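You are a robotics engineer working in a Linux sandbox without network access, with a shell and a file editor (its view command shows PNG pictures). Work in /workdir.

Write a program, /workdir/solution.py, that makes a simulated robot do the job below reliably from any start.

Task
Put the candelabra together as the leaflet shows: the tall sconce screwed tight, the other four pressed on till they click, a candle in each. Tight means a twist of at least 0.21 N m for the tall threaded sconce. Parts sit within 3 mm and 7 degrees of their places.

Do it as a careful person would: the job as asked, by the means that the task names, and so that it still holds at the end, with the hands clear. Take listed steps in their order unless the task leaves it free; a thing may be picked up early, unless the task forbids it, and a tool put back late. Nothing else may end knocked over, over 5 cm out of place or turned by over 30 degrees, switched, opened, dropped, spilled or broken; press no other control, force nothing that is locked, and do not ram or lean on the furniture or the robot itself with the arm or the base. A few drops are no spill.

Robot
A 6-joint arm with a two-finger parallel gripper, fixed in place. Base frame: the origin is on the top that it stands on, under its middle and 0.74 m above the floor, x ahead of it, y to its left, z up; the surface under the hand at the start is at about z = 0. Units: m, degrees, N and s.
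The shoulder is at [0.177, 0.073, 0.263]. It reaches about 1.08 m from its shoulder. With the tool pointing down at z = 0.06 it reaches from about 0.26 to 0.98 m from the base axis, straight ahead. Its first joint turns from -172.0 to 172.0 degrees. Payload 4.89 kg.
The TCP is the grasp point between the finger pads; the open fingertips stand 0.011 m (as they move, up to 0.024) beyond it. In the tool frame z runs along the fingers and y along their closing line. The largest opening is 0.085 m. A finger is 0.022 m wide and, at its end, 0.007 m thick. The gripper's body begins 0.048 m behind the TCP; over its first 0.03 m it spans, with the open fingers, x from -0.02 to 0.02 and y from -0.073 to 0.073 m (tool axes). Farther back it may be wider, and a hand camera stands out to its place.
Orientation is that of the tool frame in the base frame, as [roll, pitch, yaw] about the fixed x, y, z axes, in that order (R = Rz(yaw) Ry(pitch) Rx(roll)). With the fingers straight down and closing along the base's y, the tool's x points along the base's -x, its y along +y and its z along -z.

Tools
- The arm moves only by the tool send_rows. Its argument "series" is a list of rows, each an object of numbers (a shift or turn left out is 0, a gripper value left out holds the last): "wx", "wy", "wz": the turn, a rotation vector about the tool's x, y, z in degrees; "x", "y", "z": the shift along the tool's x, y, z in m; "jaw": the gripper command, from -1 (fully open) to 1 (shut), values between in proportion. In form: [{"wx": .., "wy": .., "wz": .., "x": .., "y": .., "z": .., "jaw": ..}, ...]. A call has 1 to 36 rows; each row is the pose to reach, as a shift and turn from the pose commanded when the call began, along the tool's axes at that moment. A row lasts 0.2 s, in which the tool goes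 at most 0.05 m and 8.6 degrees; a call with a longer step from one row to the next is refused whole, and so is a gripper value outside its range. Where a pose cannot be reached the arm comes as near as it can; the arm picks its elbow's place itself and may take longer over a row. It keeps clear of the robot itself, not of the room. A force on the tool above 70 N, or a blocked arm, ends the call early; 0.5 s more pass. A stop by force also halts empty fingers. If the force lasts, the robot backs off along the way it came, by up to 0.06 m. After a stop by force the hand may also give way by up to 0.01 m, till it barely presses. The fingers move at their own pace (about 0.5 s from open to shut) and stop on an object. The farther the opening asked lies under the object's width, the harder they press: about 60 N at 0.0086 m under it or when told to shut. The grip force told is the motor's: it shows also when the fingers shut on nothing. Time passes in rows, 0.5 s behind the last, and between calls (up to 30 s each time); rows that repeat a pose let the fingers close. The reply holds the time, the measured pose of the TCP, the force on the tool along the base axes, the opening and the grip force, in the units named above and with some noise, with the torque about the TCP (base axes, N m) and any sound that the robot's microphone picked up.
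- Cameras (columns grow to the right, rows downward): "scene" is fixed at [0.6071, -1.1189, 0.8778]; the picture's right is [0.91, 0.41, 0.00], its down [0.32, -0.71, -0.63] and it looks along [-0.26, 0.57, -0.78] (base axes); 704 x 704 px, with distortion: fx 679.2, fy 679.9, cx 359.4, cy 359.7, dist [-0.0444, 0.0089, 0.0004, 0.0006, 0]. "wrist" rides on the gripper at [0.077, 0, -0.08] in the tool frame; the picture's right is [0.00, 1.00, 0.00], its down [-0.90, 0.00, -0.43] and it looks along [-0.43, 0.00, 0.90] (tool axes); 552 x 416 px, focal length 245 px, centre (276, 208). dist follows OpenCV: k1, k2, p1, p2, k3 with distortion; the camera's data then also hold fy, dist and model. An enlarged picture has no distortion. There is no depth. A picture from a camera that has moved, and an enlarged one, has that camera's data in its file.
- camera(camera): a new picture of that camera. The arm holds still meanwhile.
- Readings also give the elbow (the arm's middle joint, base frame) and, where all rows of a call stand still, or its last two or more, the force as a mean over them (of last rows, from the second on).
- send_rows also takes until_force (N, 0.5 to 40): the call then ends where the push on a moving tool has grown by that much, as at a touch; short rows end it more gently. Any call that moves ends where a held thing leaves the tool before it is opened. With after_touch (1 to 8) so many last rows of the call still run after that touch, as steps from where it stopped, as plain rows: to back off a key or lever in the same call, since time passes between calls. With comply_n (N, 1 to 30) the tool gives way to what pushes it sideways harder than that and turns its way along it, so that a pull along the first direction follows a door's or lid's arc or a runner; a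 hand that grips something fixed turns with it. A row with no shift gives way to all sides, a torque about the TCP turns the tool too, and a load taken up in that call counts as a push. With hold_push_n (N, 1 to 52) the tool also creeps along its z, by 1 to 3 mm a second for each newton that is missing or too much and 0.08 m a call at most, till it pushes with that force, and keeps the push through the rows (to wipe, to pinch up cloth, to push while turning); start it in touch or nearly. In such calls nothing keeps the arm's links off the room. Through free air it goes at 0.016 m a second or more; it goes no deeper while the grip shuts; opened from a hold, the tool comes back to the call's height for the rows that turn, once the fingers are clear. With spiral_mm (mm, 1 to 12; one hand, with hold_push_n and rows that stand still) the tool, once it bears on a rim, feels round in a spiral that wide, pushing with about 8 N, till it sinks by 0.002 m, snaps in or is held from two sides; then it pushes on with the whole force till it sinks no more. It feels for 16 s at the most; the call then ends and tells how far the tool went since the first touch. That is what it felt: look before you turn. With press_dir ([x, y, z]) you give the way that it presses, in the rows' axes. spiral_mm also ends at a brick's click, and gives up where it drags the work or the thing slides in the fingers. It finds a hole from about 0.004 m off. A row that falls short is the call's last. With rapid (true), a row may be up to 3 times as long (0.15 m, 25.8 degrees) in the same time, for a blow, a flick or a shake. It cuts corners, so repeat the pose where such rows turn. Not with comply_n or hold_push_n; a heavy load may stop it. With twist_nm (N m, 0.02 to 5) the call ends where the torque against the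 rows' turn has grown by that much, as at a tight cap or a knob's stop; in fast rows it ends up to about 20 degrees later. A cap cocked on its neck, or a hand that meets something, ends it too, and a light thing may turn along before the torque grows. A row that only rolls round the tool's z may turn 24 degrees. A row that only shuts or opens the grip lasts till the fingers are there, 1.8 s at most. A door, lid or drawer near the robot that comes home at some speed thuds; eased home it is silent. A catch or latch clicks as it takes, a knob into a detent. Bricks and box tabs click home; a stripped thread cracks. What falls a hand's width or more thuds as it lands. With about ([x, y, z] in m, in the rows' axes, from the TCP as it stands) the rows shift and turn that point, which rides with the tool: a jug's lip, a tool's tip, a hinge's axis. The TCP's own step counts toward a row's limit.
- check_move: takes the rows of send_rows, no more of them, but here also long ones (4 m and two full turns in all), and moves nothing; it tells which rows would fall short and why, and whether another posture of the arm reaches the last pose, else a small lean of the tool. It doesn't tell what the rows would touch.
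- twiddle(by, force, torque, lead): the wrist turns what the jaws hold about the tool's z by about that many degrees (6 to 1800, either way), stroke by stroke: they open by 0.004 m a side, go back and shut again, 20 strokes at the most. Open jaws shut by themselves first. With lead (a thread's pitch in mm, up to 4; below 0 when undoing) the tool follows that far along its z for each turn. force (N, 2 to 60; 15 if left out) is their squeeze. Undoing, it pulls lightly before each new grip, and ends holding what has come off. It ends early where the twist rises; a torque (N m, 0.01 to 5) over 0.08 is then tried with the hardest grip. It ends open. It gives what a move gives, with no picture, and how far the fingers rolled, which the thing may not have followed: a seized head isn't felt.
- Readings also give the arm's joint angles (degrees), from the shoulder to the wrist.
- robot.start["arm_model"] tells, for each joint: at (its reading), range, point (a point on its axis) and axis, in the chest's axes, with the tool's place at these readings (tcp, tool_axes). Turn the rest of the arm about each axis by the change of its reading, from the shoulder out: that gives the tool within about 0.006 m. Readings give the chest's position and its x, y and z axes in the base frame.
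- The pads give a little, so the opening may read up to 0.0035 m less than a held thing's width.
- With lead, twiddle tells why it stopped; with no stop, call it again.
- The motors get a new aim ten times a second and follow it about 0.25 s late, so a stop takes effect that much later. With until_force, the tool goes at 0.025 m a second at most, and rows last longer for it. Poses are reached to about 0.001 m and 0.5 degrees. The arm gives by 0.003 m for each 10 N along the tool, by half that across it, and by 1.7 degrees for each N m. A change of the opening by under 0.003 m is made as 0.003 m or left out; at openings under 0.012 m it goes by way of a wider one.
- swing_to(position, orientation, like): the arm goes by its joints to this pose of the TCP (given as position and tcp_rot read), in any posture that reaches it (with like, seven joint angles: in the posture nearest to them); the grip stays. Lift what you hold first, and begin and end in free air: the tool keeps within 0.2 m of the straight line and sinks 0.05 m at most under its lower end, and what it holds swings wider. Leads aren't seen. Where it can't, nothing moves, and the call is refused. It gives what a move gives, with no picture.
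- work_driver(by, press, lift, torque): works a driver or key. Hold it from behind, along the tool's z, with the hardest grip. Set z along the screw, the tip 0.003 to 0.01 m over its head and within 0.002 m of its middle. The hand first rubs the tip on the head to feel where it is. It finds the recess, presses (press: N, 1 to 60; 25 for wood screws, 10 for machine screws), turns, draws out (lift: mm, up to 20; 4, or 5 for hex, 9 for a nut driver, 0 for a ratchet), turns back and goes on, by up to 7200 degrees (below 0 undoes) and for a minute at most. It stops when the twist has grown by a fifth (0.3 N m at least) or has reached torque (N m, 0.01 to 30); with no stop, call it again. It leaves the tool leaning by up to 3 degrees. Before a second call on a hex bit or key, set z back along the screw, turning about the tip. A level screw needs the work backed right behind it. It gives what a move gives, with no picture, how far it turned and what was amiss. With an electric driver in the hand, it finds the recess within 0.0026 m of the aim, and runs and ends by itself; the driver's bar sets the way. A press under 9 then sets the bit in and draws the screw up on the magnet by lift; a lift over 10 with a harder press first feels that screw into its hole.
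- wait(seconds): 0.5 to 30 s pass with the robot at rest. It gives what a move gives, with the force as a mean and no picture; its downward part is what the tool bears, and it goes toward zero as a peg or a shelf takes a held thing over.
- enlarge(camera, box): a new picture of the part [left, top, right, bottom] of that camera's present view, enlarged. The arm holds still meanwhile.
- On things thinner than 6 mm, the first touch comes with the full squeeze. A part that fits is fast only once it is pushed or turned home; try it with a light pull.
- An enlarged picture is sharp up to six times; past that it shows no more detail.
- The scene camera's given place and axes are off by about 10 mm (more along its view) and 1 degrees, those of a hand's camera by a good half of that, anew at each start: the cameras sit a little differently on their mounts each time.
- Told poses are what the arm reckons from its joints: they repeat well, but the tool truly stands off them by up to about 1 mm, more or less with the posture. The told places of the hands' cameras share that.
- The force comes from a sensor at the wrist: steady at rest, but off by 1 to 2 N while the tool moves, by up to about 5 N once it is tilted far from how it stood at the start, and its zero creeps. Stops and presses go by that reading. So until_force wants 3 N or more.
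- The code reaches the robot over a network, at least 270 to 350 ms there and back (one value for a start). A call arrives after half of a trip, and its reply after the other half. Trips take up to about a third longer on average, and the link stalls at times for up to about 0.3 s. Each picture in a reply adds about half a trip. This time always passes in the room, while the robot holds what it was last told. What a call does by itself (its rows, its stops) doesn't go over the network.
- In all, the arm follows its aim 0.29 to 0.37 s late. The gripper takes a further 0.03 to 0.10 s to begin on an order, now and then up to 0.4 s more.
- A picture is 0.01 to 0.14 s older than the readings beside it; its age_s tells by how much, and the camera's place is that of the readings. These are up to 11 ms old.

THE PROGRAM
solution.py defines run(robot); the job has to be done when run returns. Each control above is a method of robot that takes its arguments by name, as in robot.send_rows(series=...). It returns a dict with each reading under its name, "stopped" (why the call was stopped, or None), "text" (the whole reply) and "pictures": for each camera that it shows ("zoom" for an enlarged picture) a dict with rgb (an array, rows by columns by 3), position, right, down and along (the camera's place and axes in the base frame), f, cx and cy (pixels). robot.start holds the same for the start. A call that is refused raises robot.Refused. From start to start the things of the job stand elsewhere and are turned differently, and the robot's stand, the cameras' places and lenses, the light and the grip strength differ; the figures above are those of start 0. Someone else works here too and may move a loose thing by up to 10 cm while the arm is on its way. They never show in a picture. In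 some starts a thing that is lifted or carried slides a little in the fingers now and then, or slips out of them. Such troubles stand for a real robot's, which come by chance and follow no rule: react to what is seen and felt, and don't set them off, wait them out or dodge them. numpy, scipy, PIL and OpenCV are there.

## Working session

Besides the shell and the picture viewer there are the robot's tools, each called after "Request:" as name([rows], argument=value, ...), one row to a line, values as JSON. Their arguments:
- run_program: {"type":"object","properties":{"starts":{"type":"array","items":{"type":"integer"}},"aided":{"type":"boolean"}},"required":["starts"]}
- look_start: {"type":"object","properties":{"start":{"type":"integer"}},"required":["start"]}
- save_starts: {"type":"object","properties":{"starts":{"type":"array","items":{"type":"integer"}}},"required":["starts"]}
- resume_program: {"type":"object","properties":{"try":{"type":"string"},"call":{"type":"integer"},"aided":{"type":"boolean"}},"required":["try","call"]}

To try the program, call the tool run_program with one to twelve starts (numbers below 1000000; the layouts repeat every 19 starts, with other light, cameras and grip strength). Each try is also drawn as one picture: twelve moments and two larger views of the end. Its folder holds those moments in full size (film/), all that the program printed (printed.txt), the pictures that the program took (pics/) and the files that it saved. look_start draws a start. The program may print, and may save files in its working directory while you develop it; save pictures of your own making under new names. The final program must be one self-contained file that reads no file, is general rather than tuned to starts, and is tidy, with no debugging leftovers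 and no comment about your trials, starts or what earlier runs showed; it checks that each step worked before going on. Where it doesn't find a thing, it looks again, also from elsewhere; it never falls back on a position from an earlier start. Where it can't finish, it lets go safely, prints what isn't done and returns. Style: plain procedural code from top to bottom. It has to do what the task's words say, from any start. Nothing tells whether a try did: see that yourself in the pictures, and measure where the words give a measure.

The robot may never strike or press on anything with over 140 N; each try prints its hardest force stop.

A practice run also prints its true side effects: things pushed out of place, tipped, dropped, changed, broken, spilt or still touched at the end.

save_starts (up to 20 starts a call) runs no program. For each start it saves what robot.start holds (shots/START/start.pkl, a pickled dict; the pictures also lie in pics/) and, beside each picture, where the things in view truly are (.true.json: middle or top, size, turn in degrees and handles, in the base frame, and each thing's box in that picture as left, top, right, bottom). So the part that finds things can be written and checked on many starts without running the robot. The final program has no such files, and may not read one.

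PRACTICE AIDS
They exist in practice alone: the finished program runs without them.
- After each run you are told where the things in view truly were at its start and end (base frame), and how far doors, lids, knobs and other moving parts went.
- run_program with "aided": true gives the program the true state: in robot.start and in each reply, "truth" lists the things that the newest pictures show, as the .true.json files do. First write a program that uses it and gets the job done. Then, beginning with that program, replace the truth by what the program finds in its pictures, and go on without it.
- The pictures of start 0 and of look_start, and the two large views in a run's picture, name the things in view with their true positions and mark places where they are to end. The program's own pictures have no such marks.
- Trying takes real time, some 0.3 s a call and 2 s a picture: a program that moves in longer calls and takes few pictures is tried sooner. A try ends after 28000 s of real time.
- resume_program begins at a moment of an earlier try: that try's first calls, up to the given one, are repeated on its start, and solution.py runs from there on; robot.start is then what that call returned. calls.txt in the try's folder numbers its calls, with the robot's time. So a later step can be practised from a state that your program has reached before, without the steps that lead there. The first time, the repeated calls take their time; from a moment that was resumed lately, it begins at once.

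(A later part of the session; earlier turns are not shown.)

```bash
cd /workdir && pkill -f p6.py; ls; wc -l src/*; cat tmp/mk.sh; cat src/a_geometry.py
```

```text
bak
pics
runs
shots
solution.py
src
start0
tmp
  215 src/a_geometry.py
  308 src/b_arm.py
   75 src/c_vision.py
   98 src/d_measure.py
  145 src/e_find.py
  218 src/f_survey.py
  169 src/g_plan.py
  344 src/h_steps.py
  156 src/z_dev.py
 1728 total
cd /workdir; cat src/[a-z]_*.py > tmp/lib.py; cp tmp/lib.py solution.py
if [ -n "$1" ]; then python3 -c "
import sys; print('RESUME =', repr(open(sys.argv[1],'rb').read()))" $1 >> solution.py; fi
"""Put the candelabra together: foot, long arm, bead, short arm, tall sconce, drip sconces, candles.

Parts are found by colour and measured by fitting their shapes to the edges in the wrist camera's
pictures. Every move is checked against a model of what stands on the table. Poses are 4 x 4
matrices in the base frame; a part's z runs up its axis from the middle of its underside.
"""
from functools import cache

import cv2
import numpy as np
from scipy.spatial.transform import Rotation

MM = 0.001
UP = np.array([0.0, 0.0, 1.0])


class Record:
    """A plain bundle of named values."""

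    def __init__(self, **values):
        self.__dict__.update(values)


# ---------------------------------------------------------------- poses

def pose(position=(0, 0, 0), rotvec=(0, 0, 0)):
    """A pose, or a stack of poses, from positions and rotation vectors in radians."""
    position, rotvec = np.broadcast_arrays(np.array(position, float), np.array(rotvec, float))
    T = np.zeros(position.shape[:-1] + (4, 4))
    T[..., :3, :3] = Rotation.from_rotvec(rotvec.copy()).as_matrix()
    T[..., :3, 3] = position
    T[..., 3, 3] = 1
    return T


def shift(x=0.0, y=0.0, z=0.0):
    return pose(np.stack(np.broadcast_arrays(x, y, z), -1))


def turn(axis, degrees):
    return pose(rotvec=np.multiply.outer(np.radians(degrees), np.eye(3)['xyz'.index(axis)]))


def inverse(T):
    return np.linalg.inv(T)


def apply(T, points):
    return np.atleast_2d(points) @ np.swapaxes(T[..., :3, :3], -1, -2) + T[..., None, :3, 3]


def rotvec_of(T):
    return Rotation.from_matrix(T[..., :3, :3]).as_rotvec()


def norm(vectors):
    return np.linalg.norm(vectors, axis=-1)


def dot(a, b):
    return np.sum(a * b, -1)


def angle_between(a, b):
    return np.degrees(np.arctan2(norm(np.cross(a, b)), dot(a, b)))


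def tilt_of(T):
    return angle_between(T[..., :3, 2], UP)


def levelled(T):
    """The pose turned about its own z until its y is level."""
    return T @ turn('z', np.degrees(np.arctan2(-T[2, 1], -T[2, 0])))


def squared(T, frame, keep):
    """The pose set upright in a frame, with its heading and with its offsets along the axes to keep."""
    offset = inverse(frame) @ T
    return frame @ pose(offset[:3, 3] * keep, rotvec_of(offset) * UP)


def grid(*ranges):
    """Every combination of the given values, as one flat array per range."""
    return [values.ravel() for values in np.meshgrid(*ranges, indexing='ij')]


# ---------------------------------------------------------------- shapes (sizes in mm)

def lathe(profile, x=0.0, sides=32):
    """Rings of a turned body; the profile (radius, height) runs up its outside."""
    a = np.arange(sides) * 2 * np.pi / sides
    grow = 2 / (1 + np.cos(np.pi / sides))
    return MM * np.array([np.c_[x + grow * r * np.cos(a), grow * r * np.sin(a), np.full(sides, z)]
                          for r, z in profile])


def prism(profile, x=0.0, y=0.0):
    """Rings of a square-cornered body; the profile is (half length, half width, height)."""
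    return MM * np.array([[[x + a, y + b, z], [x - a, y + b, z], [x - a, y - b, z], [x + a, y - b, z]]
                          for a, b, z in profile])


def cuboid(a, b, low, high, x=0.0, y=0.0):
    return prism([(0, 0, low), (a, b, low), (a, b, high), (0, 0, high)], x, y)


def make_mesh(*bodies):
    """Faces of the bodies, and their edges with the two faces that meet there."""
    quads, ends, faces, flat = [], [], [], []
    for rings in bodies:
        after = np.roll(rings, -1, 1)
        q = np.stack([rings[:-1], after[:-1], after[1:], rings[1:]], 2)
        ids = sum(map(len, quads)) + np.arange(q.shape[0] * q.shape[1]).reshape(q.shape[:2])
        quads.append(q.reshape(-1, 4, 3))
        flat.append(np.full(ids.size, 0.99 if rings.shape[1] == 4 else 0.5))
        for axis, corner in ((0, 1), (1, 3)):
            ends.append(q[:, :, [0, corner]].reshape(-1, 2, 3))
            faces.append(np.c_[ids.ravel(), np.roll(ids, 1, axis).ravel()])
    quads, ends, faces, flat = map(np.concatenate, (quads, ends, faces, flat))
    normals = np.cross(quads[:, 2] - quads[:, 0], quads[:, 3] - quads[:, 1])
    normals /= norm(normals)[:, None] + 1e-15
    real = norm(ends[:, 0] - ends[:, 1]) > 1e-6
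    ends, faces = ends[real], faces[real]
    corners = quads[:, 0]
    middle = (corners.min(0) + corners.max(0)) / 2
    return Record(bodies=bodies, quads=quads, normals=normals, ends=ends, faces=faces, corners=corners, middle=middle,
                  radius=norm(corners - middle).max(), round=bodies[0].shape[1] > 4,
                  bands=[rings[k:k + 2].reshape(-1, 3) for rings in bodies for k in range(len(rings) - 1)],
                  sharp=dot(normals[faces[:, 0]], normals[faces[:, 1]]) < flat[faces[:, 0]])


def rod(radius, low, high, x=0.0, y=0.0):
    """A solid for collision checks: middle, half sizes and the rounding of its upright edges."""
    return MM * np.array([x, y, (low + high) / 2, radius, radius, (high - low) / 2, radius])


def box(a, b, low, high, x=0.0, y=0.0):
    return MM * np.array([x, y, (low + high) / 2, a, b, (high - low) / 2, 0])


def solid_distance(solid, points):
    q = np.abs(points - solid[:3]) - solid[3:6]
    x, y = q[..., 0] + solid[6], q[..., 1] + solid[6]
    side = np.hypot(np.maximum(x, 0), np.maximum(y, 0)) + np.minimum(np.maximum(x, y), 0) - solid[6]
    return np.hypot(np.maximum(side, 0), np.maximum(q[..., 2], 0)) + np.minimum(np.maximum(side, q[..., 2]), 0)


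def solid_points(solid, spacing):
    """Points spread over the surface of a solid."""
    points = np.column_stack(grid(*[np.linspace(-1, 1, int(np.ceil(2 * h / spacing)) + 1) for h in solid[3:6]]))
    points = points[np.abs(points).max(1) == 1]
    if solid[6]:
        points[:, :2] *= (np.abs(points[:, :2]).max(1) / (norm(points[:, :2]) + 1e-9))[:, None]
    return solid[:3] + points * solid[3:6]


def cross_arm(name, half, pin, depth):
    bar = prism([(6.35, 6.35, 0), (half, 12, 0), (half, 12, 10), (6.35, 6.35, 10), (6.35, 6.35, 0)])
    pins = [lathe([(0, 10), (2.8, 10), (2.8, 17), (0, 17)], x, 12) for x in (pin, -pin)]
    holds = [(24, max(0.4 * abs(roll) - 0.4, 0), 10, roll) for roll in (0, 5, -5, 7.5, -7.5, 10, -10)]
    return Record(name=name, colour='iron', holds=holds, symmetry=180, rests=(0,), depth=depth, slack=3, pin=pin,
                  mesh=make_mesh(bar, *pins),
                  solids=[box(half, 12, 0, 10), rod(3, 10, 17, pin), rod(3, 10, 17, -pin)])


POST = Record(mesh=make_mesh(prism([(0, 0, 56), (6, 6, 56), (6, 6, 104), (3.5, 3.5, 108), (0, 0, 108)])))

# For each part: its holds (a width, the heights between which the pads bear, and the roll of the closing
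# line; the first hold is for fitting it), the step of the turns about its axis that leave it the same,
# the tilts at which it rests on a flat top, how deep it goes onto its seat, and how far above the seat
# it may come to bear when it is rightly on.
FOOT = Record(
    name='foot', colour='iron', holds=[(12, 60, 100, 0)], symmetry=90, rests=(0,),
    mesh=make_mesh(lathe([(0, 0), (75, 0), (75, 7.6), (45, 11), (22.5, 16.5), (11.3, 27.5), (16.9, 41.7),
                          (11.6, 49.6), (18, 52.7), (18, 56), (0, 56)], sides=48), *POST.mesh.bodies,
                   lathe([(0, 108), (4, 108), (4, 119), (3, 120), (0, 120)], sides=16)),
    solids=[rod(75, 0, 10), rod(45, 10, 17), rod(19, 17, 56), box(6, 6, 56, 120)])
LONG_ARM = cross_arm('long arm', 122, 110, 64)
SHORT_ARM = cross_arm('short arm', 88, 76, 22)
BEAD = Record(
    name='bead', colour='oak', holds=[(38, 6, 26, 0), (32, 4, 28, 90), (32, 4, 28, -90)], symmetry=15,
    rests=(0, 90), depth=54, slack=3,
    mesh=make_mesh(lathe([(9.9, 0), (13.9, 0), (18.7, 8), (19.4, 16), (18.7, 24), (13.9, 32), (9.9, 32), (9.9, 0)])),
    solids=[rod(19.4, 0, 32)])
TALL_SCONCE = Record(
    name='tall sconce', colour='brass', holds=[(28.8, 14, 42, 0), (42, 9, 33, 90), (42, 9, 33, -90)], symmetry=15,
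    rests=(0, 90, 180), depth=12, slack=10,
    mesh=make_mesh(lathe([(0, 12), (5, 12), (5, 0), (12, 0), (12, 4), (14.5, 8.3), (14.5, 42), (11.9, 42),
                          (11.9, 18.5), (0, 18.5)])),
    solids=[rod(14.5, 0, 42)])
DRIP_SCONCE = Record(
    name='drip sconce', colour='brass', holds=[(27.5, 13.5, 33, 0), (46, 3, 22, 0)], symmetry=15,
    rests=(0, 47, 115, 180), depth=7, slack=5,
    mesh=make_mesh(lathe([(0, 0), (11, 0), (11, 6.7), (23.1, 12), (23.1, 13), (13.7, 11), (13.7, 33), (12, 33),
                          (12, 10), (0, 10)])),
    solids=[rod(11, 0, 7), rod(17, 7, 10), rod(23, 10, 13), rod(13.7, 13, 33)])
CANDLE = Record(
    name='candle', colour='wax', holds=[(20.8, 66, 95, 0), (20.8, 38, 67, 0), (20.8, 8, 37, 0)], symmetry=15,
    rests=(0, 90), depth=21, slack=10,
    mesh=make_mesh(lathe([(0, 0), (9.4, 0), (10.5, 3.6), (10.5, 97.5), (8.1, 105.5), (1.2, 110), (0, 110)])),
    solids=[rod(10.5, 0, 110)])
PARTS = (FOOT, LONG_ARM, SHORT_ARM, CANDLE, DRIP_SCONCE, TALL_SCONCE, BEAD)

# The felt board with its candle rack (at its +x end) and pegs, the leaflet, and the robot's own stand.
BOARD = Record(
    name='board', colour='felt', rests=(0,), mesh=make_mesh(cuboid(400, 125, 0, 9), cuboid(85, 55, 9, 35, 275, -52.5)),
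    solids=[box(400, 125, 0, 9), box(86, 56, 9, 35, 275, -52.5)]
    + [rod(3, 9, 16, x, y) for x, y in ((-285, -10), (-165, -85), (-245, -85), (-325, -85))],
    holes=MM * np.array([(215, -85, 13), (275, -85, 13), (335, -85, 13), (245, -20, 13), (305, -20, 13)]))
LEAFLET = Record(name='leaflet', lean=28, mesh=make_mesh(cuboid(210, 0.5, 0, 310)), solids=[box(215, 52, 0, 313, 0, 48)])
STAND = Record(
    name='stand', mesh=make_mesh(cuboid(150, 160, 68, 102, 5, -59), lathe([(0, 102), (80, 102), (80, 330), (0, 330)], 60)),
    solids=[box(150, 160, 66, 103, 5, -59), rod(85, 103, 330, 60), rod(115, 190, 350, 60),
            rod(52, 103, 1200, -92, -175), rod(220, 870, 1200, -92, -175)])
```

```bash
cd /workdir && cat src/b_arm.py
```

```text
# ---------------------------------------------------------------- the arm and the hand

SHOULDER = np.array([0.06, 0.0, 0.263])
UPPER_ARM, FOREARM, ARM_OFFSET, WRIST_LINK, HAND_LENGTH = 0.425, 0.3922, 0.1333, 0.1, 0.242
JOINT_LOW = np.radians([-166, -90, 3, -60, 22, -170])
JOINT_HIGH = np.radians([166, 108, 157, 265, 158, 170])
SPARE_LOW, SPARE_HIGH = np.radians([[2, 2, 12, 2, 2, 3], [2, 2, 2, 2, 2, 3]])
JOINT_WEIGHTS = np.array([1, 1, 1, 0.6, 0.6, 0.3])
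LINK_RADII = np.r_[np.full(6, 0.062), np.linspace(0.06, 0.047, 10), np.full(11, 0.058), np.full(4, 0.047)]
OPEN = 0.085
CAMERA = shift(0.077, 0, -0.0795) @ turn('y', -25.48) @ turn('z', 90)


def joints_for(T):
    """The six joint angles for tool poses, elbow up; not a number where a pose is out of reach."""
    along, across = T[..., :3, 2], T[..., :3, 0]
    wrist = T[..., :3, 3] - HAND_LENGTH * along - SHOULDER
    with np.errstate(invalid='ignore', divide='ignore'):
        pan = np.arctan2(wrist[..., 1], wrist[..., 0]) - np.arcsin(ARM_OFFSET / norm(wrist[..., :2]))
        ahead = np.stack([np.cos(pan), np.sin(pan), 0 * pan], -1)
        side = np.cross(UP, ahead)
        link = np.cross(side, along)
        link /= norm(link)[..., None]
        end = wrist + WRIST_LINK * link
        x, z = dot(end, ahead), end[..., 2]
        elbow = np.arccos((x * x + z * z - UPPER_ARM ** 2 - FOREARM ** 2) / (2 * UPPER_ARM * FOREARM))
        lift = np.arctan2(x, z) - np.arctan2(FOREARM * np.sin(elbow), UPPER_ARM + FOREARM * np.cos(elbow))
        pitch = lift + elbow - np.arctan2(link[..., 2], -dot(link, ahead))
        roll = np.arctan2(dot(np.cross(link, across), along), dot(link, across))
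        return np.stack([pan, lift, elbow, pitch, np.arccos(dot(side, along)), roll], -1)


def in_reach(q, spare=1.0):
    return ((q > JOINT_LOW + spare * SPARE_LOW) & (q < JOINT_HIGH - spare * SPARE_HIGH)).all(-1)


def arm_frames(q):
    """Frames at the shoulder, the elbow, the two wrist joints and the TCP."""
    q = np.degrees(np.moveaxis(q, -1, 0))
    shoulder = pose(SHOULDER) @ turn('z', q[0]) @ turn('y', q[1])
    elbow = shoulder @ shift(z=UPPER_ARM) @ turn('y', q[2])
    first = elbow @ shift(z=FOREARM) @ turn('y', -q[3])
    second = first @ shift(WRIST_LINK, ARM_OFFSET) @ turn('x', 90 - q[4])
    return shoulder, elbow, first, second, second @ turn('z', -q[5]) @ turn('y', 180) @ shift(z=HAND_LENGTH)


def link_points(q):
    """Points along the middles of the upper arm, the forearm and the wrist."""
    shoulder, elbow, first, second, _ = arm_frames(q)
    return np.concatenate([
        apply(shoulder, np.linspace([0, 0.138, 0.2], [0, 0.138, UPPER_ARM], 6)),
        apply(elbow, np.linspace([0, 0, 0], [0, 0, FOREARM], 10)),
        apply(first, np.linspace([0, -0.02, 0], [0, ARM_OFFSET, 0], 6)),
        apply(second, np.linspace([-WRIST_LINK - 0.02, 0, 0], [0, 0, 0], 5)),
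        apply(second, np.linspace([0, 0, 0.02], [0, 0, -0.07], 4))], -2)


def fingertip(width):
    """How far the fingertips stand beyond the TCP."""
    return MM * np.interp(width / MM, [12, 25, 40, 60, 85], [25.1, 25.0, 23.6, 19.8, 11.5])


def finger_solids(width):
    y, tip = width / MM / 2, fingertip(width) / MM
    return [solid for s in (1, -1) for solid in (box(11, 3.7, tip - 37.5, tip, 0, s * (y + 3.7)),
                                                 box(11, 3.3, tip - 45, tip - 7, 0, s * (y + 10.7)),
                                                 box(19, 15, tip - 62, tip - 37, 0, s * (y + 15)))]


BODY_SOLIDS = [box(20, 72, -95, -48), rod(42, -170, -82), box(16, 17, -122, -83, -40), box(16, 17, -116, -80, 81)]
BODY_POINTS = np.concatenate([solid_points(solid, 16 * MM) for solid in BODY_SOLIDS])


def hand_points(width):
    """Points on the hand in the tool frame, and the gap that each should keep beyond the least."""
    fingers = np.concatenate([solid_points(solid, spacing * MM)
                              for solid, spacing in zip(finger_solids(width), (6, 8, 12) * 2)])
    points = np.concatenate([fingers, BODY_POINTS])
    return points, np.interp(fingertip(width) - points[:, 2], [0.03, 0.07], [0, 0.005])


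def distance_to(things, points, cap=0.06):
    """Distance from points to the table and the given things, up to a cap."""
    gap = np.minimum(points[..., 2], cap)
    flat, least = points.reshape(-1, 3), gap.reshape(-1)
    for thing in things:
        local = (flat - thing.T[:3, 3]) @ thing.T[:3, :3]
        solids = np.array(thing.kind.solids)
        low, high = (solids[:, :3] - solids[:, 3:6]).min(0) - cap, (solids[:, :3] + solids[:, 3:6]).max(0) + cap
        near = np.flatnonzero(((local > low) & (local < high)).all(1))
        for solid in solids if len(near) else ():
            least[near] = np.minimum(least[near], solid_distance(solid, local[near]))
    return gap


def load_points(kind):
    return np.concatenate([solid_points(solid, 14 * MM) for solid in kind.solids])


def clearance(things, poses, width, load=None):
    """For each tool pose the least gap from hand, arm and load (points in the tool frame) to the things."""
    q = joints_for(poses)
    good = in_reach(q, 0)
    gap = np.full(len(poses), -1.0)
    if good.any():
        points, extra = hand_points(width)
        if load is not None:
            points, extra = np.concatenate([points, load]), np.r_[extra, np.zeros(len(load))]
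        links = link_points(q[good])
        to_own_arm = norm(apply(poses[good], BODY_POINTS[::5])[:, :, None] - links[:, None, :16]).min((1, 2))
        gap[good] = np.min([(distance_to(things, apply(poses[good], points)) - extra).min(1),
                            (distance_to(things, links, 0.12) - LINK_RADII).min(1), np.sign(to_own_arm - 0.062)], 0)
    return gap


# ---------------------------------------------------------------- the model of what is where

def add_thing(job, kind, T):
    job.things.append(Record(kind=kind, T=T, parent=None))
    return job.things[-1]


def middle_of(thing):
    return apply(thing.T, thing.kind.mesh.middle)[0]


def things_of(job, kind):
    return [thing for thing in job.things if thing.kind is kind]


def obstacles(job, *besides):
    return [thing for thing in job.things if thing not in (job.held, *besides)]


def loose_parts(job):
    return [thing for thing in obstacles(job, job.foot) if thing.kind in PARTS and not thing.parent]


def forget(job, thing):
    """Drop a thing from the model and note where to look for it."""
    job.things.remove(thing)
    job.lost_at.append(middle_of(thing) * [1, 1, 0])


def set_pose(job, thing, T):
    """Give a thing a new pose; what sits on it goes along."""
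    for child in job.things:
        if child.parent is thing:
            set_pose(job, child, T @ inverse(thing.T) @ child.T)
    thing.T = T


# ---------------------------------------------------------------- moving

def tool_pose(job):
    return pose(job.reading['position'], Rotation.from_euler('xyz', job.reading['tcp_rot'], degrees=True).as_rotvec())


def held_points(job):
    return apply(job.grasp, load_points(job.held.kind)) if job.held else None


def take_reading(job, reading):
    """Keep the newest reading, and notice when a held part has left the fingers.

    The arm stands within half a step of its resolution from the commanded pose, which is reckoned
    along and held that near to the reading.
    """
    job.reading = reading
    tool = tool_pose(job)
    aim = tool if reading['stopped'] else job.aim
    job.aim = (pose(np.clip((aim - tool)[:3, 3], -0.6 * MM, 0.6 * MM)) @ tool
               @ pose(rotvec=np.clip(rotvec_of(inverse(tool) @ aim), -0.005, 0.005)))
    job.clicked |= any(sound in str(reading.get('heard')) for sound in ('snap', 'click'))
    if job.held:
        job.held.T = tool @ job.grasp
        if reading['width'] < 4 * MM:
            lost, job.held = job.held, None
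            if lost is not job.foot:
                forget(job, lost)
            raise RuntimeError(f'the {lost.kind.name} slipped out of the fingers')
        if abs(reading['width'] - job.held_width) > 5 * MM:
            job.held_width = reading['width']
            raise RuntimeError(f'the {job.held.kind.name} shifted in the fingers')
    return reading


def send(job, poses, **options):
    """Send tool poses as the rows of one call."""
    steps = inverse(job.aim) @ poses
    rows = [dict(zip(('x', 'y', 'z', 'wx', 'wy', 'wz'), values))
            for values in np.c_[steps[:, :3, 3], np.degrees(rotvec_of(steps))].round(6).tolist()]
    job.aim = poses[-1]
    return take_reading(job, job.robot.send_rows(series=rows, **options))


def bear_down(job, rows, **options):
    """Let the tool creep straight down, as the options say, for so many still rows."""
    return send(job, np.array([job.aim] * rows), press_dir=(-job.aim[2, :3]).tolist(), **options)


def set_fingers(job, width):
    take_reading(job, job.robot.send_rows(series=[{'jaw': float(np.clip(1 - 2 * width / OPEN, -1, 1))}]))


def straight_leg(start, end, count=200):
    share = np.linspace(0, 1, count)[:, None]
    return pose(share * (end - start)[:3, 3]) @ start @ pose(rotvec=share * rotvec_of(inverse(start) @ end))


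def joint_leg(start, end, count=500):
    return arm_frames(np.linspace(joints_for(start), joints_for(end), count))[-1]


def leg_rows(leg, step):
    """How many rows of at most this step (and a matching turn) it takes to reach each pose of a leg."""
    moves = inverse(leg[:-1]) @ leg[1:]
    return np.r_[0, np.cumsum(np.maximum(norm(moves[:, :3, 3]) / step, np.degrees(norm(rotvec_of(moves))) / 7))]


def follow(job, leg, step=0.04):
    """Go along a leg, starting and stopping softly; tell whether the arm reached its end."""
    rows = leg_rows(leg, step)
    calls = int(np.ceil(rows[-1] / 24 + 1e-9))
    for call in range(calls):
        count = int(np.ceil(rows[-1] / calls)) + 2
        pace = np.minimum(np.minimum(np.arange(count), np.arange(count)[::-1]) + 1, 3)
        at = (call + np.cumsum(pace) / pace.sum()) * rows[-1] / calls
        poses = leg[np.minimum(np.searchsorted(rows, at - 1e-9), len(leg) - 1)]
        if send(job, poses)['stopped']:
            raise RuntimeError(f"a move was stopped ({job.reading['stopped']})")
        if norm((tool_pose(job) - poses[-1])[:3, 3]) > 0.012:
            return False
    return True


def settle_at(job, goal):
    """Go straight to a pose nearby and correct until the tool stands there."""
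    for _ in range(3):
        if leg_rows(np.array([job.aim, goal]), 0.02)[-1] > 0.015 and not follow(job, straight_leg(job.aim, goal), 0.02):
            raise RuntimeError('a pose is out of reach')


def feel_to(job, goal, force):
    """Go slowly and straight towards a pose; tell whether a touch ended the move."""
    count = int(np.clip(np.ceil(leg_rows(np.array([job.aim, goal]), 4.5 * MM)[-1]), 1, 36))
    return bool(send(job, straight_leg(job.aim, goal, count + 1)[1:], until_force=force)['stopped'])


def drawn_in(T):
    """The pose, brought towards the shoulder as far as it takes to be in reach."""
    inward = np.r_[(SHOULDER - T[:3, 3])[:2], 0]
    options = pose(np.outer(np.arange(0, 0.3, 0.02), inward / norm(inward))) @ T
    return options[np.argmax(in_reach(joints_for(options), 0.5))]


def leg_is_clear(things, leg, width, load, straight):
    """A straight leg may stay as tight as its ends are; any other must soon leave them for free air."""
    rows = leg_rows(leg, 0.012)
    at = np.linspace(0, rows[-1], int(rows[-1]) + 2)
    poses = leg[np.searchsorted(rows, at - 1e-9)]
    gap = clearance(things, poses, width, load)
    if straight:
        need = min(gap[0], 0.012)
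    else:
        need = np.minimum(np.minimum(gap[0] + 3 * MM * at, gap[-1] + 3 * MM * at[::-1]), 0.02)
    return (gap > np.maximum(need - 1 * MM, -0.1)).all() and np.abs(np.diff(joints_for(poses), axis=0)).max() < 1


def effort(job, q, weight):
    """A cost for postures: for being far from the present one, and for being near one that led to a mishap."""
    cost = weight * np.abs(q - joints_for(tool_pose(job))) @ JOINT_WEIGHTS
    for shunned in job.shunned:
        cost += 3 * np.fmax(0, 1 - np.abs(q - joints_for(shunned)) @ JOINT_WEIGHTS / 0.7)
    return cost


def find_route(job, start, goal, width, load):
    """Legs from start to goal: straight out, across by the joints as low as is clear, straight in."""
    things = obstacles(job)
    low = min(start[2, 3], goal[2, 3])
    detours = [[(0, 0, max(height - T[2, 3], 0), 0) for T in (start, goal)] for height in low + np.arange(0, 0.4, 0.04)]
    detours += list(job.dice.uniform([-0.12, -0.12, 0, 0], [0.12, 0.12, 0.25, 1], (60, 2, 4)))
    for detour in detours:
        first, last = (drawn_in(pose(way[:3]) @ T @ pose(rotvec=way[3] * np.cross(T[2, :3], UP)))
                       for way, T in zip(detour, (start, goal)))
        if not in_reach(joints_for(np.array([first, last])), 0).all():
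            continue
        legs = [straight_leg(start, first), joint_leg(first, last), straight_leg(goal, last)]
        if all(leg_is_clear(things, legs[k], width, load, k != 1) for k in (0, 2, 1)):
            return [leg for leg in (legs[0], legs[1], legs[2][::-1]) if leg_rows(leg, 0.04)[-1] > 0.01]
    return None


def travel(job, goal):
    """Take the tool to a pose by a clear route; tell whether it got there."""
    job.goal = goal
    legs = find_route(job, job.aim, goal, job.reading['width'], held_points(job))
    step = 0.02 if job.held and job.held.kind is FOOT else 0.04
    return legs is not None and all(follow(job, leg, step) for leg in legs)


def go_to(job, goal):
    if not travel(job, goal) and not travel(job, goal):
        raise RuntimeError('there is no clear route')
    settle_at(job, goal)
```

```bash
cd /workdir && cat src/c_vision.py src/d_measure.py src/e_find.py
```

```text
# ---------------------------------------------------------------- pictures

ANY_TILT = (0, -15, 15, -30, 30, -45, 45)


def hand_kind(width):
    solids = finger_solids(width) + BODY_SOLIDS[:1]
    bodies = [cuboid(a, b, z - c, z + c, x, y) for x, y, z, a, b, c, _ in np.array(solids) / MM]
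    return Record(mesh=make_mesh(*bodies), solids=solids)


def make_view(job, picture, target):
    """A wrist picture of a target, with its camera's told pose and the hand as it stood.

    Of the gap between the told place and the one reckoned from the tool, the share that turns with the
    tool is the camera's own; the share that does not is taken out, so that both agree on the base frame.
    """
    tool = tool_pose(job)
    told = pose(picture['position'], rotvec_of(np.c_[picture['right'], picture['down'], picture['along']]))
    job.told_gaps += list(np.c_[np.eye(3)[:, :2], tool[:3, :3], (told - tool @ CAMERA)[:3, 3]])
    terms = np.array(job.told_gaps)
    told[:2, 3] -= np.linalg.lstsq(terms[:, :5], terms[:, 5], rcond=0.1)[0][:2]
    return Record(rgb=picture['rgb'], told=told, hand=Record(kind=hand_kind(job.reading['width']), T=tool),
                  target=target, f=picture['f'], centre=np.array([picture['cx'], picture['cy']]) - 0.5,
                  smooth=cv2.GaussianBlur(picture['rgb'].astype(np.float32), (0, 0), 0.9))


def project(view, camera, points):
    local = apply(inverse(camera), points)
    return local[..., :2] / np.maximum(local[..., 2:], 0.005) * view.f + view.centre


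def photograph(job, target, radius):
    """An enlarged wrist picture of a ball round the target."""
    lens = job.robot.start['pictures']['wrist']
    height, width = lens['rgb'].shape[:2]
    x, y, z = apply(inverse(tool_pose(job) @ CAMERA @ job.mount), target)[0]
    half = np.array([width / height, 1]) * np.clip(lens['f'] * radius * norm([x, y, z]) / z ** 2, height / 12, height / 2)
    middle = np.clip([lens['cx'] + lens['f'] * x / z, lens['cy'] + lens['f'] * y / z], half, [width, height] - half)
    reply = job.robot.enlarge(camera='wrist', box=[int(round(edge)) for edge in (*(middle - half), *(middle + half))])
    return make_view(job, reply['pictures']['zoom'], target)


def blocked_sight(job, poses, target, margin):
    """A cost for each tool pose at which a thing or the arm comes near the line from camera to target."""
    others = [thing for thing in obstacles(job)
              if thing.kind in (STAND, LEAFLET) or distance_to([thing], target[None])[0] > 8 * MM]
    line = target + ((poses @ CAMERA)[:, None, :3, 3] - target) * np.linspace(0.1, 0.9, 30)[:, None]
    upper_arm = apply(arm_frames(np.nan_to_num(joints_for(poses)))[0], np.linspace([0, 0.138, 0], [0, 0.138, UPPER_ARM], 8))
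    gap = np.minimum(distance_to(others, line), norm(line[:, :, None] - upper_arm[:, None]).min(2) - 0.07)
    return 150 * np.maximum(0, margin - gap.min(1))


def look_at(job, target, radius, distance=None, unlike=(), tilts=ANY_TILT):
    """Bring the camera to where it sees a ball round the target, from another side than the given views."""
    distance = distance or max(0.19, radius / 0.36)
    off_axis = np.clip(np.radians(30) - np.arctan(radius / distance), np.radians(16), np.radians(20))
    aim = CAMERA[:3, 3] + distance * np.array([-np.sin(off_axis), 0, np.cos(off_axis)])
    yaw, tilt, extra = grid(np.arange(0, 360, 20), tilts, (0, 0.05, 0.12))
    poses = pose(target) @ turn('z', yaw) @ turn('y', 180 + tilt) @ pose(-aim) @ shift(z=-extra)
    eyes, q = (poses @ CAMERA)[:, :3, 3], joints_for(poses)
    cost = effort(job, q, 1) + np.abs(tilt) / 20 + 20 * extra
    for view in unlike:
        cost += np.maximum(0, 32 - angle_between(eyes - target, view.told[:3, 3] - target)) / 4
    cost += blocked_sight(job, poses, target, min(radius, 0.03))
    cost[~in_reach(q)] = np.inf
    order = np.argsort(cost)[:np.isfinite(cost).sum()]
    for batch in np.array_split(order, len(order) // 20 + 1):
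        clear = clearance(obstacles(job), poses[batch], job.reading['width'], held_points(job)) > 0.022
        for k in batch[clear][:3]:
            if travel(job, poses[k]):
                return photograph(job, target, radius)
    return None


# ---------------------------------------------------------------- measuring

def hidden(mesh, eye, points):
    """Which points the mesh hides from the eye, all in the mesh's frame."""
    rays, centre = points - eye, mesh.middle - eye
    near = norm(np.cross(rays, centre)) < mesh.radius * norm(rays)
    if near.any():
        quads = mesh.quads - eye
        offset = dot(quads[:, 0], mesh.normals)
        front, rays = offset < 0, rays[near]
        hit = (rays @ mesh.normals[front].T) * (1 - 0.6 * MM / norm(rays))[:, None] < offset[front]
        for k in range(4):
            hit &= rays @ np.cross(quads[front, k], quads[front, (k + 1) % 4]).T <= 1e-12
        near[near] = hit.any(1)
    return near


def in_picture(view, pixels, border=0):
    return ((pixels > border) & (pixels < np.array(view.rgb.shape[1::-1]) - 1 - border)).all(-1)


def outline(view, camera, mesh, T, blockers):
    """Points on a mesh's edges in sight, their pixels, the edges' directions, and the share in sight."""
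    eye = camera[:3, 3]
    local_eye = apply(inverse(T), eye)[0]
    front = (dot(local_eye - mesh.quads[:, 0], mesh.normals) > 0)[mesh.faces]
    ends = apply(T, mesh.ends[(front[:, 0] != front[:, 1]) | (front[:, 0] & mesh.sharp)])
    steps = np.diff(project(view, camera, ends), axis=1)[:, 0]
    run = np.r_[0, np.cumsum(norm(steps) + 1e-9)]
    at = np.interp(np.arange(0.5, run[-1], max(4, run[-1] / 1000)), run, np.arange(len(run)))
    k = at.astype(int)
    points = ends[k, 0] + (at - k)[:, None] * (ends[k, 1] - ends[k, 0])
    pixels = project(view, camera, points)
    own = ~hidden(mesh, local_eye, apply(inverse(T), points))
    seen = own & in_picture(view, pixels, 4)
    for other in [view.hand, *blockers]:
        into = inverse(other.T)
        seen[seen] = ~hidden(other.kind.mesh, apply(into, eye)[0], apply(into, points[seen]))
    along = steps[k[seen]]
    return points[seen], pixels[seen], along / norm(along)[:, None], seen.sum() / max(own.sum(), 1)


def edges_across(view, pixels, along, reach):
    """Where the picture has edges on lines across an outline, and how distinct they are."""
    across, t = along[:, ::-1] * [1, -1], np.arange(-reach - 2, reach + 3.0)
    profile = 0
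    for side in (-2, 0, 2):
        at = ((pixels + side * along)[:, None] + t[:, None] * across[:, None]).astype(np.float32)
        profile += cv2.remap(view.smooth, at, None, cv2.INTER_LINEAR, borderMode=cv2.BORDER_REPLICATE) / 3
    slope = norm((profile[:, 2:] - profile[:, :-2]) / (profile.mean(1, keepdims=True) + 25))
    left, middle, right = slope[:, :-2], slope[:, 1:-1], slope[:, 2:]
    peak = (middle > left) & (middle >= right)
    offsets = t[2:-2] + peak * 0.5 * (left - right) / np.minimum(left - 2 * middle + right, -1e-9)
    return across, offsets, peak * middle ** 2 / (middle ** 2 + 0.1 ** 2)


def fit(job, thing, views, doubt, scales=(2, 1, 0.5, 0.3), others=None, mount_doubt=1e-9):
    """Fit a thing's pose (and perhaps the camera's mount) to the edges in the views.

    The doubt is the spread of the present pose: sideways and in height (mm), in tilt and in heading
    (degrees). Edges are sought at each of the scales (mm) in turn. The answer holds the new pose, the
    share of its outline that lies on edges, and the share that is in sight.
    """
    others = [other for other in job.things if other is not thing] if others is None else others
    spread = np.repeat([*np.multiply(doubt[:2], MM), *np.radians(doubt[2:]), mount_doubt, 2 * mount_doubt],
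                       [2, 1, 2, 1, 3, 3])
    middle, state = middle_of(thing), np.zeros(12)
    T, mount, match, sight = thing.T, job.mount, [[0.0]], []
    for scale in scales:
        terms, sight = [], []
        for view in views:
            camera = view.told @ mount
            points, pixels, along, share = outline(view, camera, thing.kind.mesh, T, others)
            sight.append(share)
            if len(points) < 8:
                continue
            seen, lever = apply(inverse(camera), points), points - middle - state[:3]
            zoom = view.f / seen[:, 2:]
            reach = int(np.clip(3 * scale * MM * np.median(zoom), 4, 60))
            across, offsets, strength = edges_across(view, pixels, along, reach)
            pull = np.c_[across, -dot(across, seen[:, :2]) / seen[:, 2]] * zoom
            push = pull @ camera[:3, :3].T
            slopes = np.c_[push, np.cross(lever, push), -pull, -np.cross(seen, pull)]
            terms.append((slopes, offsets + (slopes @ state)[:, None], strength, np.maximum(scale * MM * zoom, 0.8)))
        for _ in range(5 if terms else 0):
            normal, wanted, match = np.diag(spread ** -2.0), np.zeros(12), []
            for slopes, offsets, strength, width in terms:
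                odds = strength * np.exp(-0.5 * ((offsets - (slopes @ state)[:, None]) / width) ** 2)
                weight = 0.1 / (odds.sum(1) + 0.15) / width[:, 0] ** 2
                normal += slopes.T @ (slopes * (weight * odds.sum(1))[:, None])
                wanted += slopes.T @ (weight * dot(odds, offsets))
                match.append(odds.max(1))
            state = np.linalg.solve(normal, wanted)
        T = pose(middle + state[:3], state[3:6]) @ pose(-middle) @ thing.T
        mount = job.mount @ pose(state[6:9], state[9:])
    return Record(kind=thing.kind, T=T, mount=mount, match=np.concatenate(match).mean(), sight=np.mean(sight))


# ---------------------------------------------------------------- finding

FELT = np.array([120.0, 136.0, 153.0])


def colour_masks(job, view):
    """Which pixels show which material, once the picture is balanced on the felt."""
    rgb = view.smooth * job.balance
    red, yellow = np.moveaxis(-np.diff(np.log(rgb + 4)), 2, 0)
    grey, light = (np.abs(red - 0.045) < 0.1) & (np.abs(yellow - 0.055) < 0.115), rgb.max(2) > 140
    brass = (red > -0.06) & (yellow > 1.5 * red + 0.22)
    wax = (red > 0.55) & (yellow < red - 0.3)
    timber = ~brass & ~wax & (yellow > 0.2) & (yellow > 0.9 * red)
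    felt, oak = (red < -0.055) & (yellow < -0.04), timber & (red > 0.275)
    return {'felt': felt, 'iron': grey & ~light, 'paper': grey & light, 'brass': brass, 'wax': wax, 'oak': oak,
            'bare': felt | timber & ~oak}


def cast(eye, points, height):
    """Where the lines from the eye through the points meet a level plane."""
    rays = points - eye
    return eye + rays * (height - eye[2]) / np.minimum(rays[..., 2:], -1e-6)


def paint(shape, outlines):
    canvas = np.zeros(shape, np.uint8)
    for pixels in outlines:
        cv2.fillConvexPoly(canvas, cv2.convexHull(np.int32(8 * np.clip(pixels, -20000, 20000))), 1, cv2.LINE_8, 3)
    return canvas


def silhouette(job, view, thing, skipped=0):
    camera = view.told @ job.mount
    bands = [apply(thing.T, band) for band in thing.kind.mesh.bands[skipped:]]
    return paint(view.rgb.shape[:2], [project(view, camera, band) for band in bands
                                      if ((band - camera[:3, 3]) @ camera[:3, 2] > 0.01).any()])


def covered(job, view, colour, besides=None):
    """The pixels taken up by the hand and the known things, save flats on which this colour stands out."""
    flats = {BOARD: 3 if colour in ('oak', 'brass') else 6, FOOT: 0 if colour == 'iron' else 4}
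    return np.max([silhouette(job, view, thing, flats.get(thing.kind, 0))
                   for thing in [view.hand, *job.things] if thing is not besides], 0)


def top_under(job, points):
    """The height of the table, the felt or the rack under the points."""
    height = np.zeros(points.shape[:-1])
    for board in things_of(job, BOARD):
        local = (points - board.T[:3, 3]) @ board.T[:3, :3]
        for solid in BOARD.solids[:2]:
            height = np.where((np.abs(local - solid[:3]) < solid[3:6])[..., :2].all(-1), solid[2] + solid[5], height)
    return height


def rest_poses(kind, tilt, headings):
    """Poses of a kind at rest on a level top, its middle over the origin."""
    T = turn('y', tilt) @ pose(-kind.mesh.middle)
    return turn('z', headings) @ shift(z=-apply(T, kind.mesh.corners)[:, 2].min()) @ T


def guesses(job, view, kind, evidence, near):
    """For each way to rest, the pose near a point's line of sight whose outline best takes in the evidence.

    Poses that have a heading come twice, since the outline may be much the same turned end for end.
    """
    camera = view.told @ job.mount
    eye, mesh = camera[:3, 3], kind.mesh
    cell = max(1.2 * MM, mesh.radius / 50)
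    half = int(1.5 * mesh.radius / cell) + 4
    wide = half + int(mesh.radius / cell)
    x, y = np.meshgrid(*[np.arange(-wide, wide + 1) * cell] * 2)
    best = []
    for tilt in kind.rests:
        step = 360 if mesh.round and tilt % 180 == 0 else min(15, np.degrees(0.012 / mesh.radius))
        headings = np.arange(0, 360, step)
        rests = rest_poses(kind, tilt, headings)
        rise = apply(rests[0], mesh.middle)[0, 2]
        centre = cast(eye, near, rise + top_under(job, cast(eye, near, rise)))
        pixels = project(view, camera, centre + np.dstack([x, y, 0 * x])).astype(np.float32)
        chart = cv2.remap(evidence, pixels, None, cv2.INTER_LINEAR)
        found = []
        for T in pose(centre - rise * UP) @ rests:
            shadows = [(cast(eye, apply(T, band), centre[2]) - centre)[:, :2] / cell + half for band in mesh.bands]
            inside = paint((2 * half + 1,) * 2, shadows)
            around = cv2.dilate(inside, np.ones((7, 7), np.uint8)) - inside
            scores = (cv2.matchTemplate(chart, np.float32(inside / inside.sum()), cv2.TM_CCORR)
                      - cv2.matchTemplate(np.maximum(chart, 0), np.float32(around / around.sum()), cv2.TM_CCORR))
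            _, score, _, cells = cv2.minMaxLoc(scores)
            moved = centre + np.r_[(np.array(cells) + half - wide) * cell, 0]
            moved = cast(eye, moved, rise + top_under(job, moved))
            found.append(Record(kind=kind, T=pose(moved - centre) @ T, score=score))
        scores = np.array([guess.score for guess in found])
        about = np.cos(np.radians(headings - headings[scores.argmax()])) < 0
        best += [found[k] for k in {scores.argmax(), np.where(about, scores, scores - 9).argmax()}]
    return best


def identify(job, views, masks, kinds, near, unknown, others):
    """The thing of one of these kinds that best explains the views near a point, or None."""
    evidence = np.select([unknown > 0, masks[kinds[0].colour], masks['bare']], [0, 1, -1]).astype(np.float32)
    found = [guess for kind in kinds for guess in guesses(job, views[-1], kind, evidence, near)]
    top, fits = max(guess.score for guess in found), []
    for guess in found:
        if guess.score > max(0.3, top - 0.2):
            size = max(1, guess.kind.mesh.radius / 0.08)
            doubt = (4 * size, 3, 6, 8) if guess.kind in PARTS else (30, 1, 0.1, 3)
            fits.append(fit(job, guess, views, doubt, size * np.array([3, 1.5, 0.8, 0.5]), others))
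            fits[-1].score = guess.score
    best = max(fits, key=lambda found: found.match + found.score, default=None)
    return best if best and best.match > 0.42 else None


def in_work_area(job, point):
    return norm((point - SHOULDER)[:2]) < 1.25 and all(norm((point - board.T[:3, 3])[:2]) < 0.75
                                                       for board in things_of(job, BOARD))


def discover(job, view, masks, kinds):
    """Add the things of these kinds, all of one colour, that the view shows anew; tell where it only glimpses some."""
    camera, colour = view.told @ job.mount, kinds[0].colour
    per_metre = view.f * -camera[2, 2] / camera[2, 3]
    margin = cv2.getStructuringElement(cv2.MORPH_ELLIPSE, (2 * int(0.003 * per_metre) + 3,) * 2)
    unknown = cv2.dilate(covered(job, view, colour), margin)
    left = np.uint8(masks[colour]) & (1 - unknown)
    blobs, glimpses = cv2.connectedComponents(left)[1], []
    cut = np.isin(blobs, np.r_[blobs[0], blobs[-1], blobs[:, 0], blobs[:, -1]])
    for _ in range(12):
        _, depth, _, seed = cv2.minMaxLoc(cv2.distanceTransform(np.pad(left, 1), cv2.DIST_L2, 3)[1:-1, 1:-1])
        if depth < 0.003 * per_metre:
            break
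        near = apply(camera, np.r_[(seed - view.centre) / view.f, 1])[0]
        found = in_work_area(job, cast(camera[:3, 3], near, 0)) and identify(job, [view], masks, kinds, near, unknown, job.things)
        if found:
            unknown |= cv2.dilate(silhouette(job, view, found), margin)
            whole = not cut[seed[::-1]] or found.kind is BOARD or norm(middle_of(found) - view.target) < 0.07
            if not whole or found.sight < 0.55:
                glimpses.append(middle_of(found))
            elif all(norm(middle_of(thing) - middle_of(found)) > 0.018 for thing in job.things if thing.kind in kinds):
                add_thing(job, found.kind, found.T)
        left &= 1 - unknown
        cv2.circle(left, seed, int(2 * depth + 0.01 * per_metre), 0, -1)
    return glimpses
```

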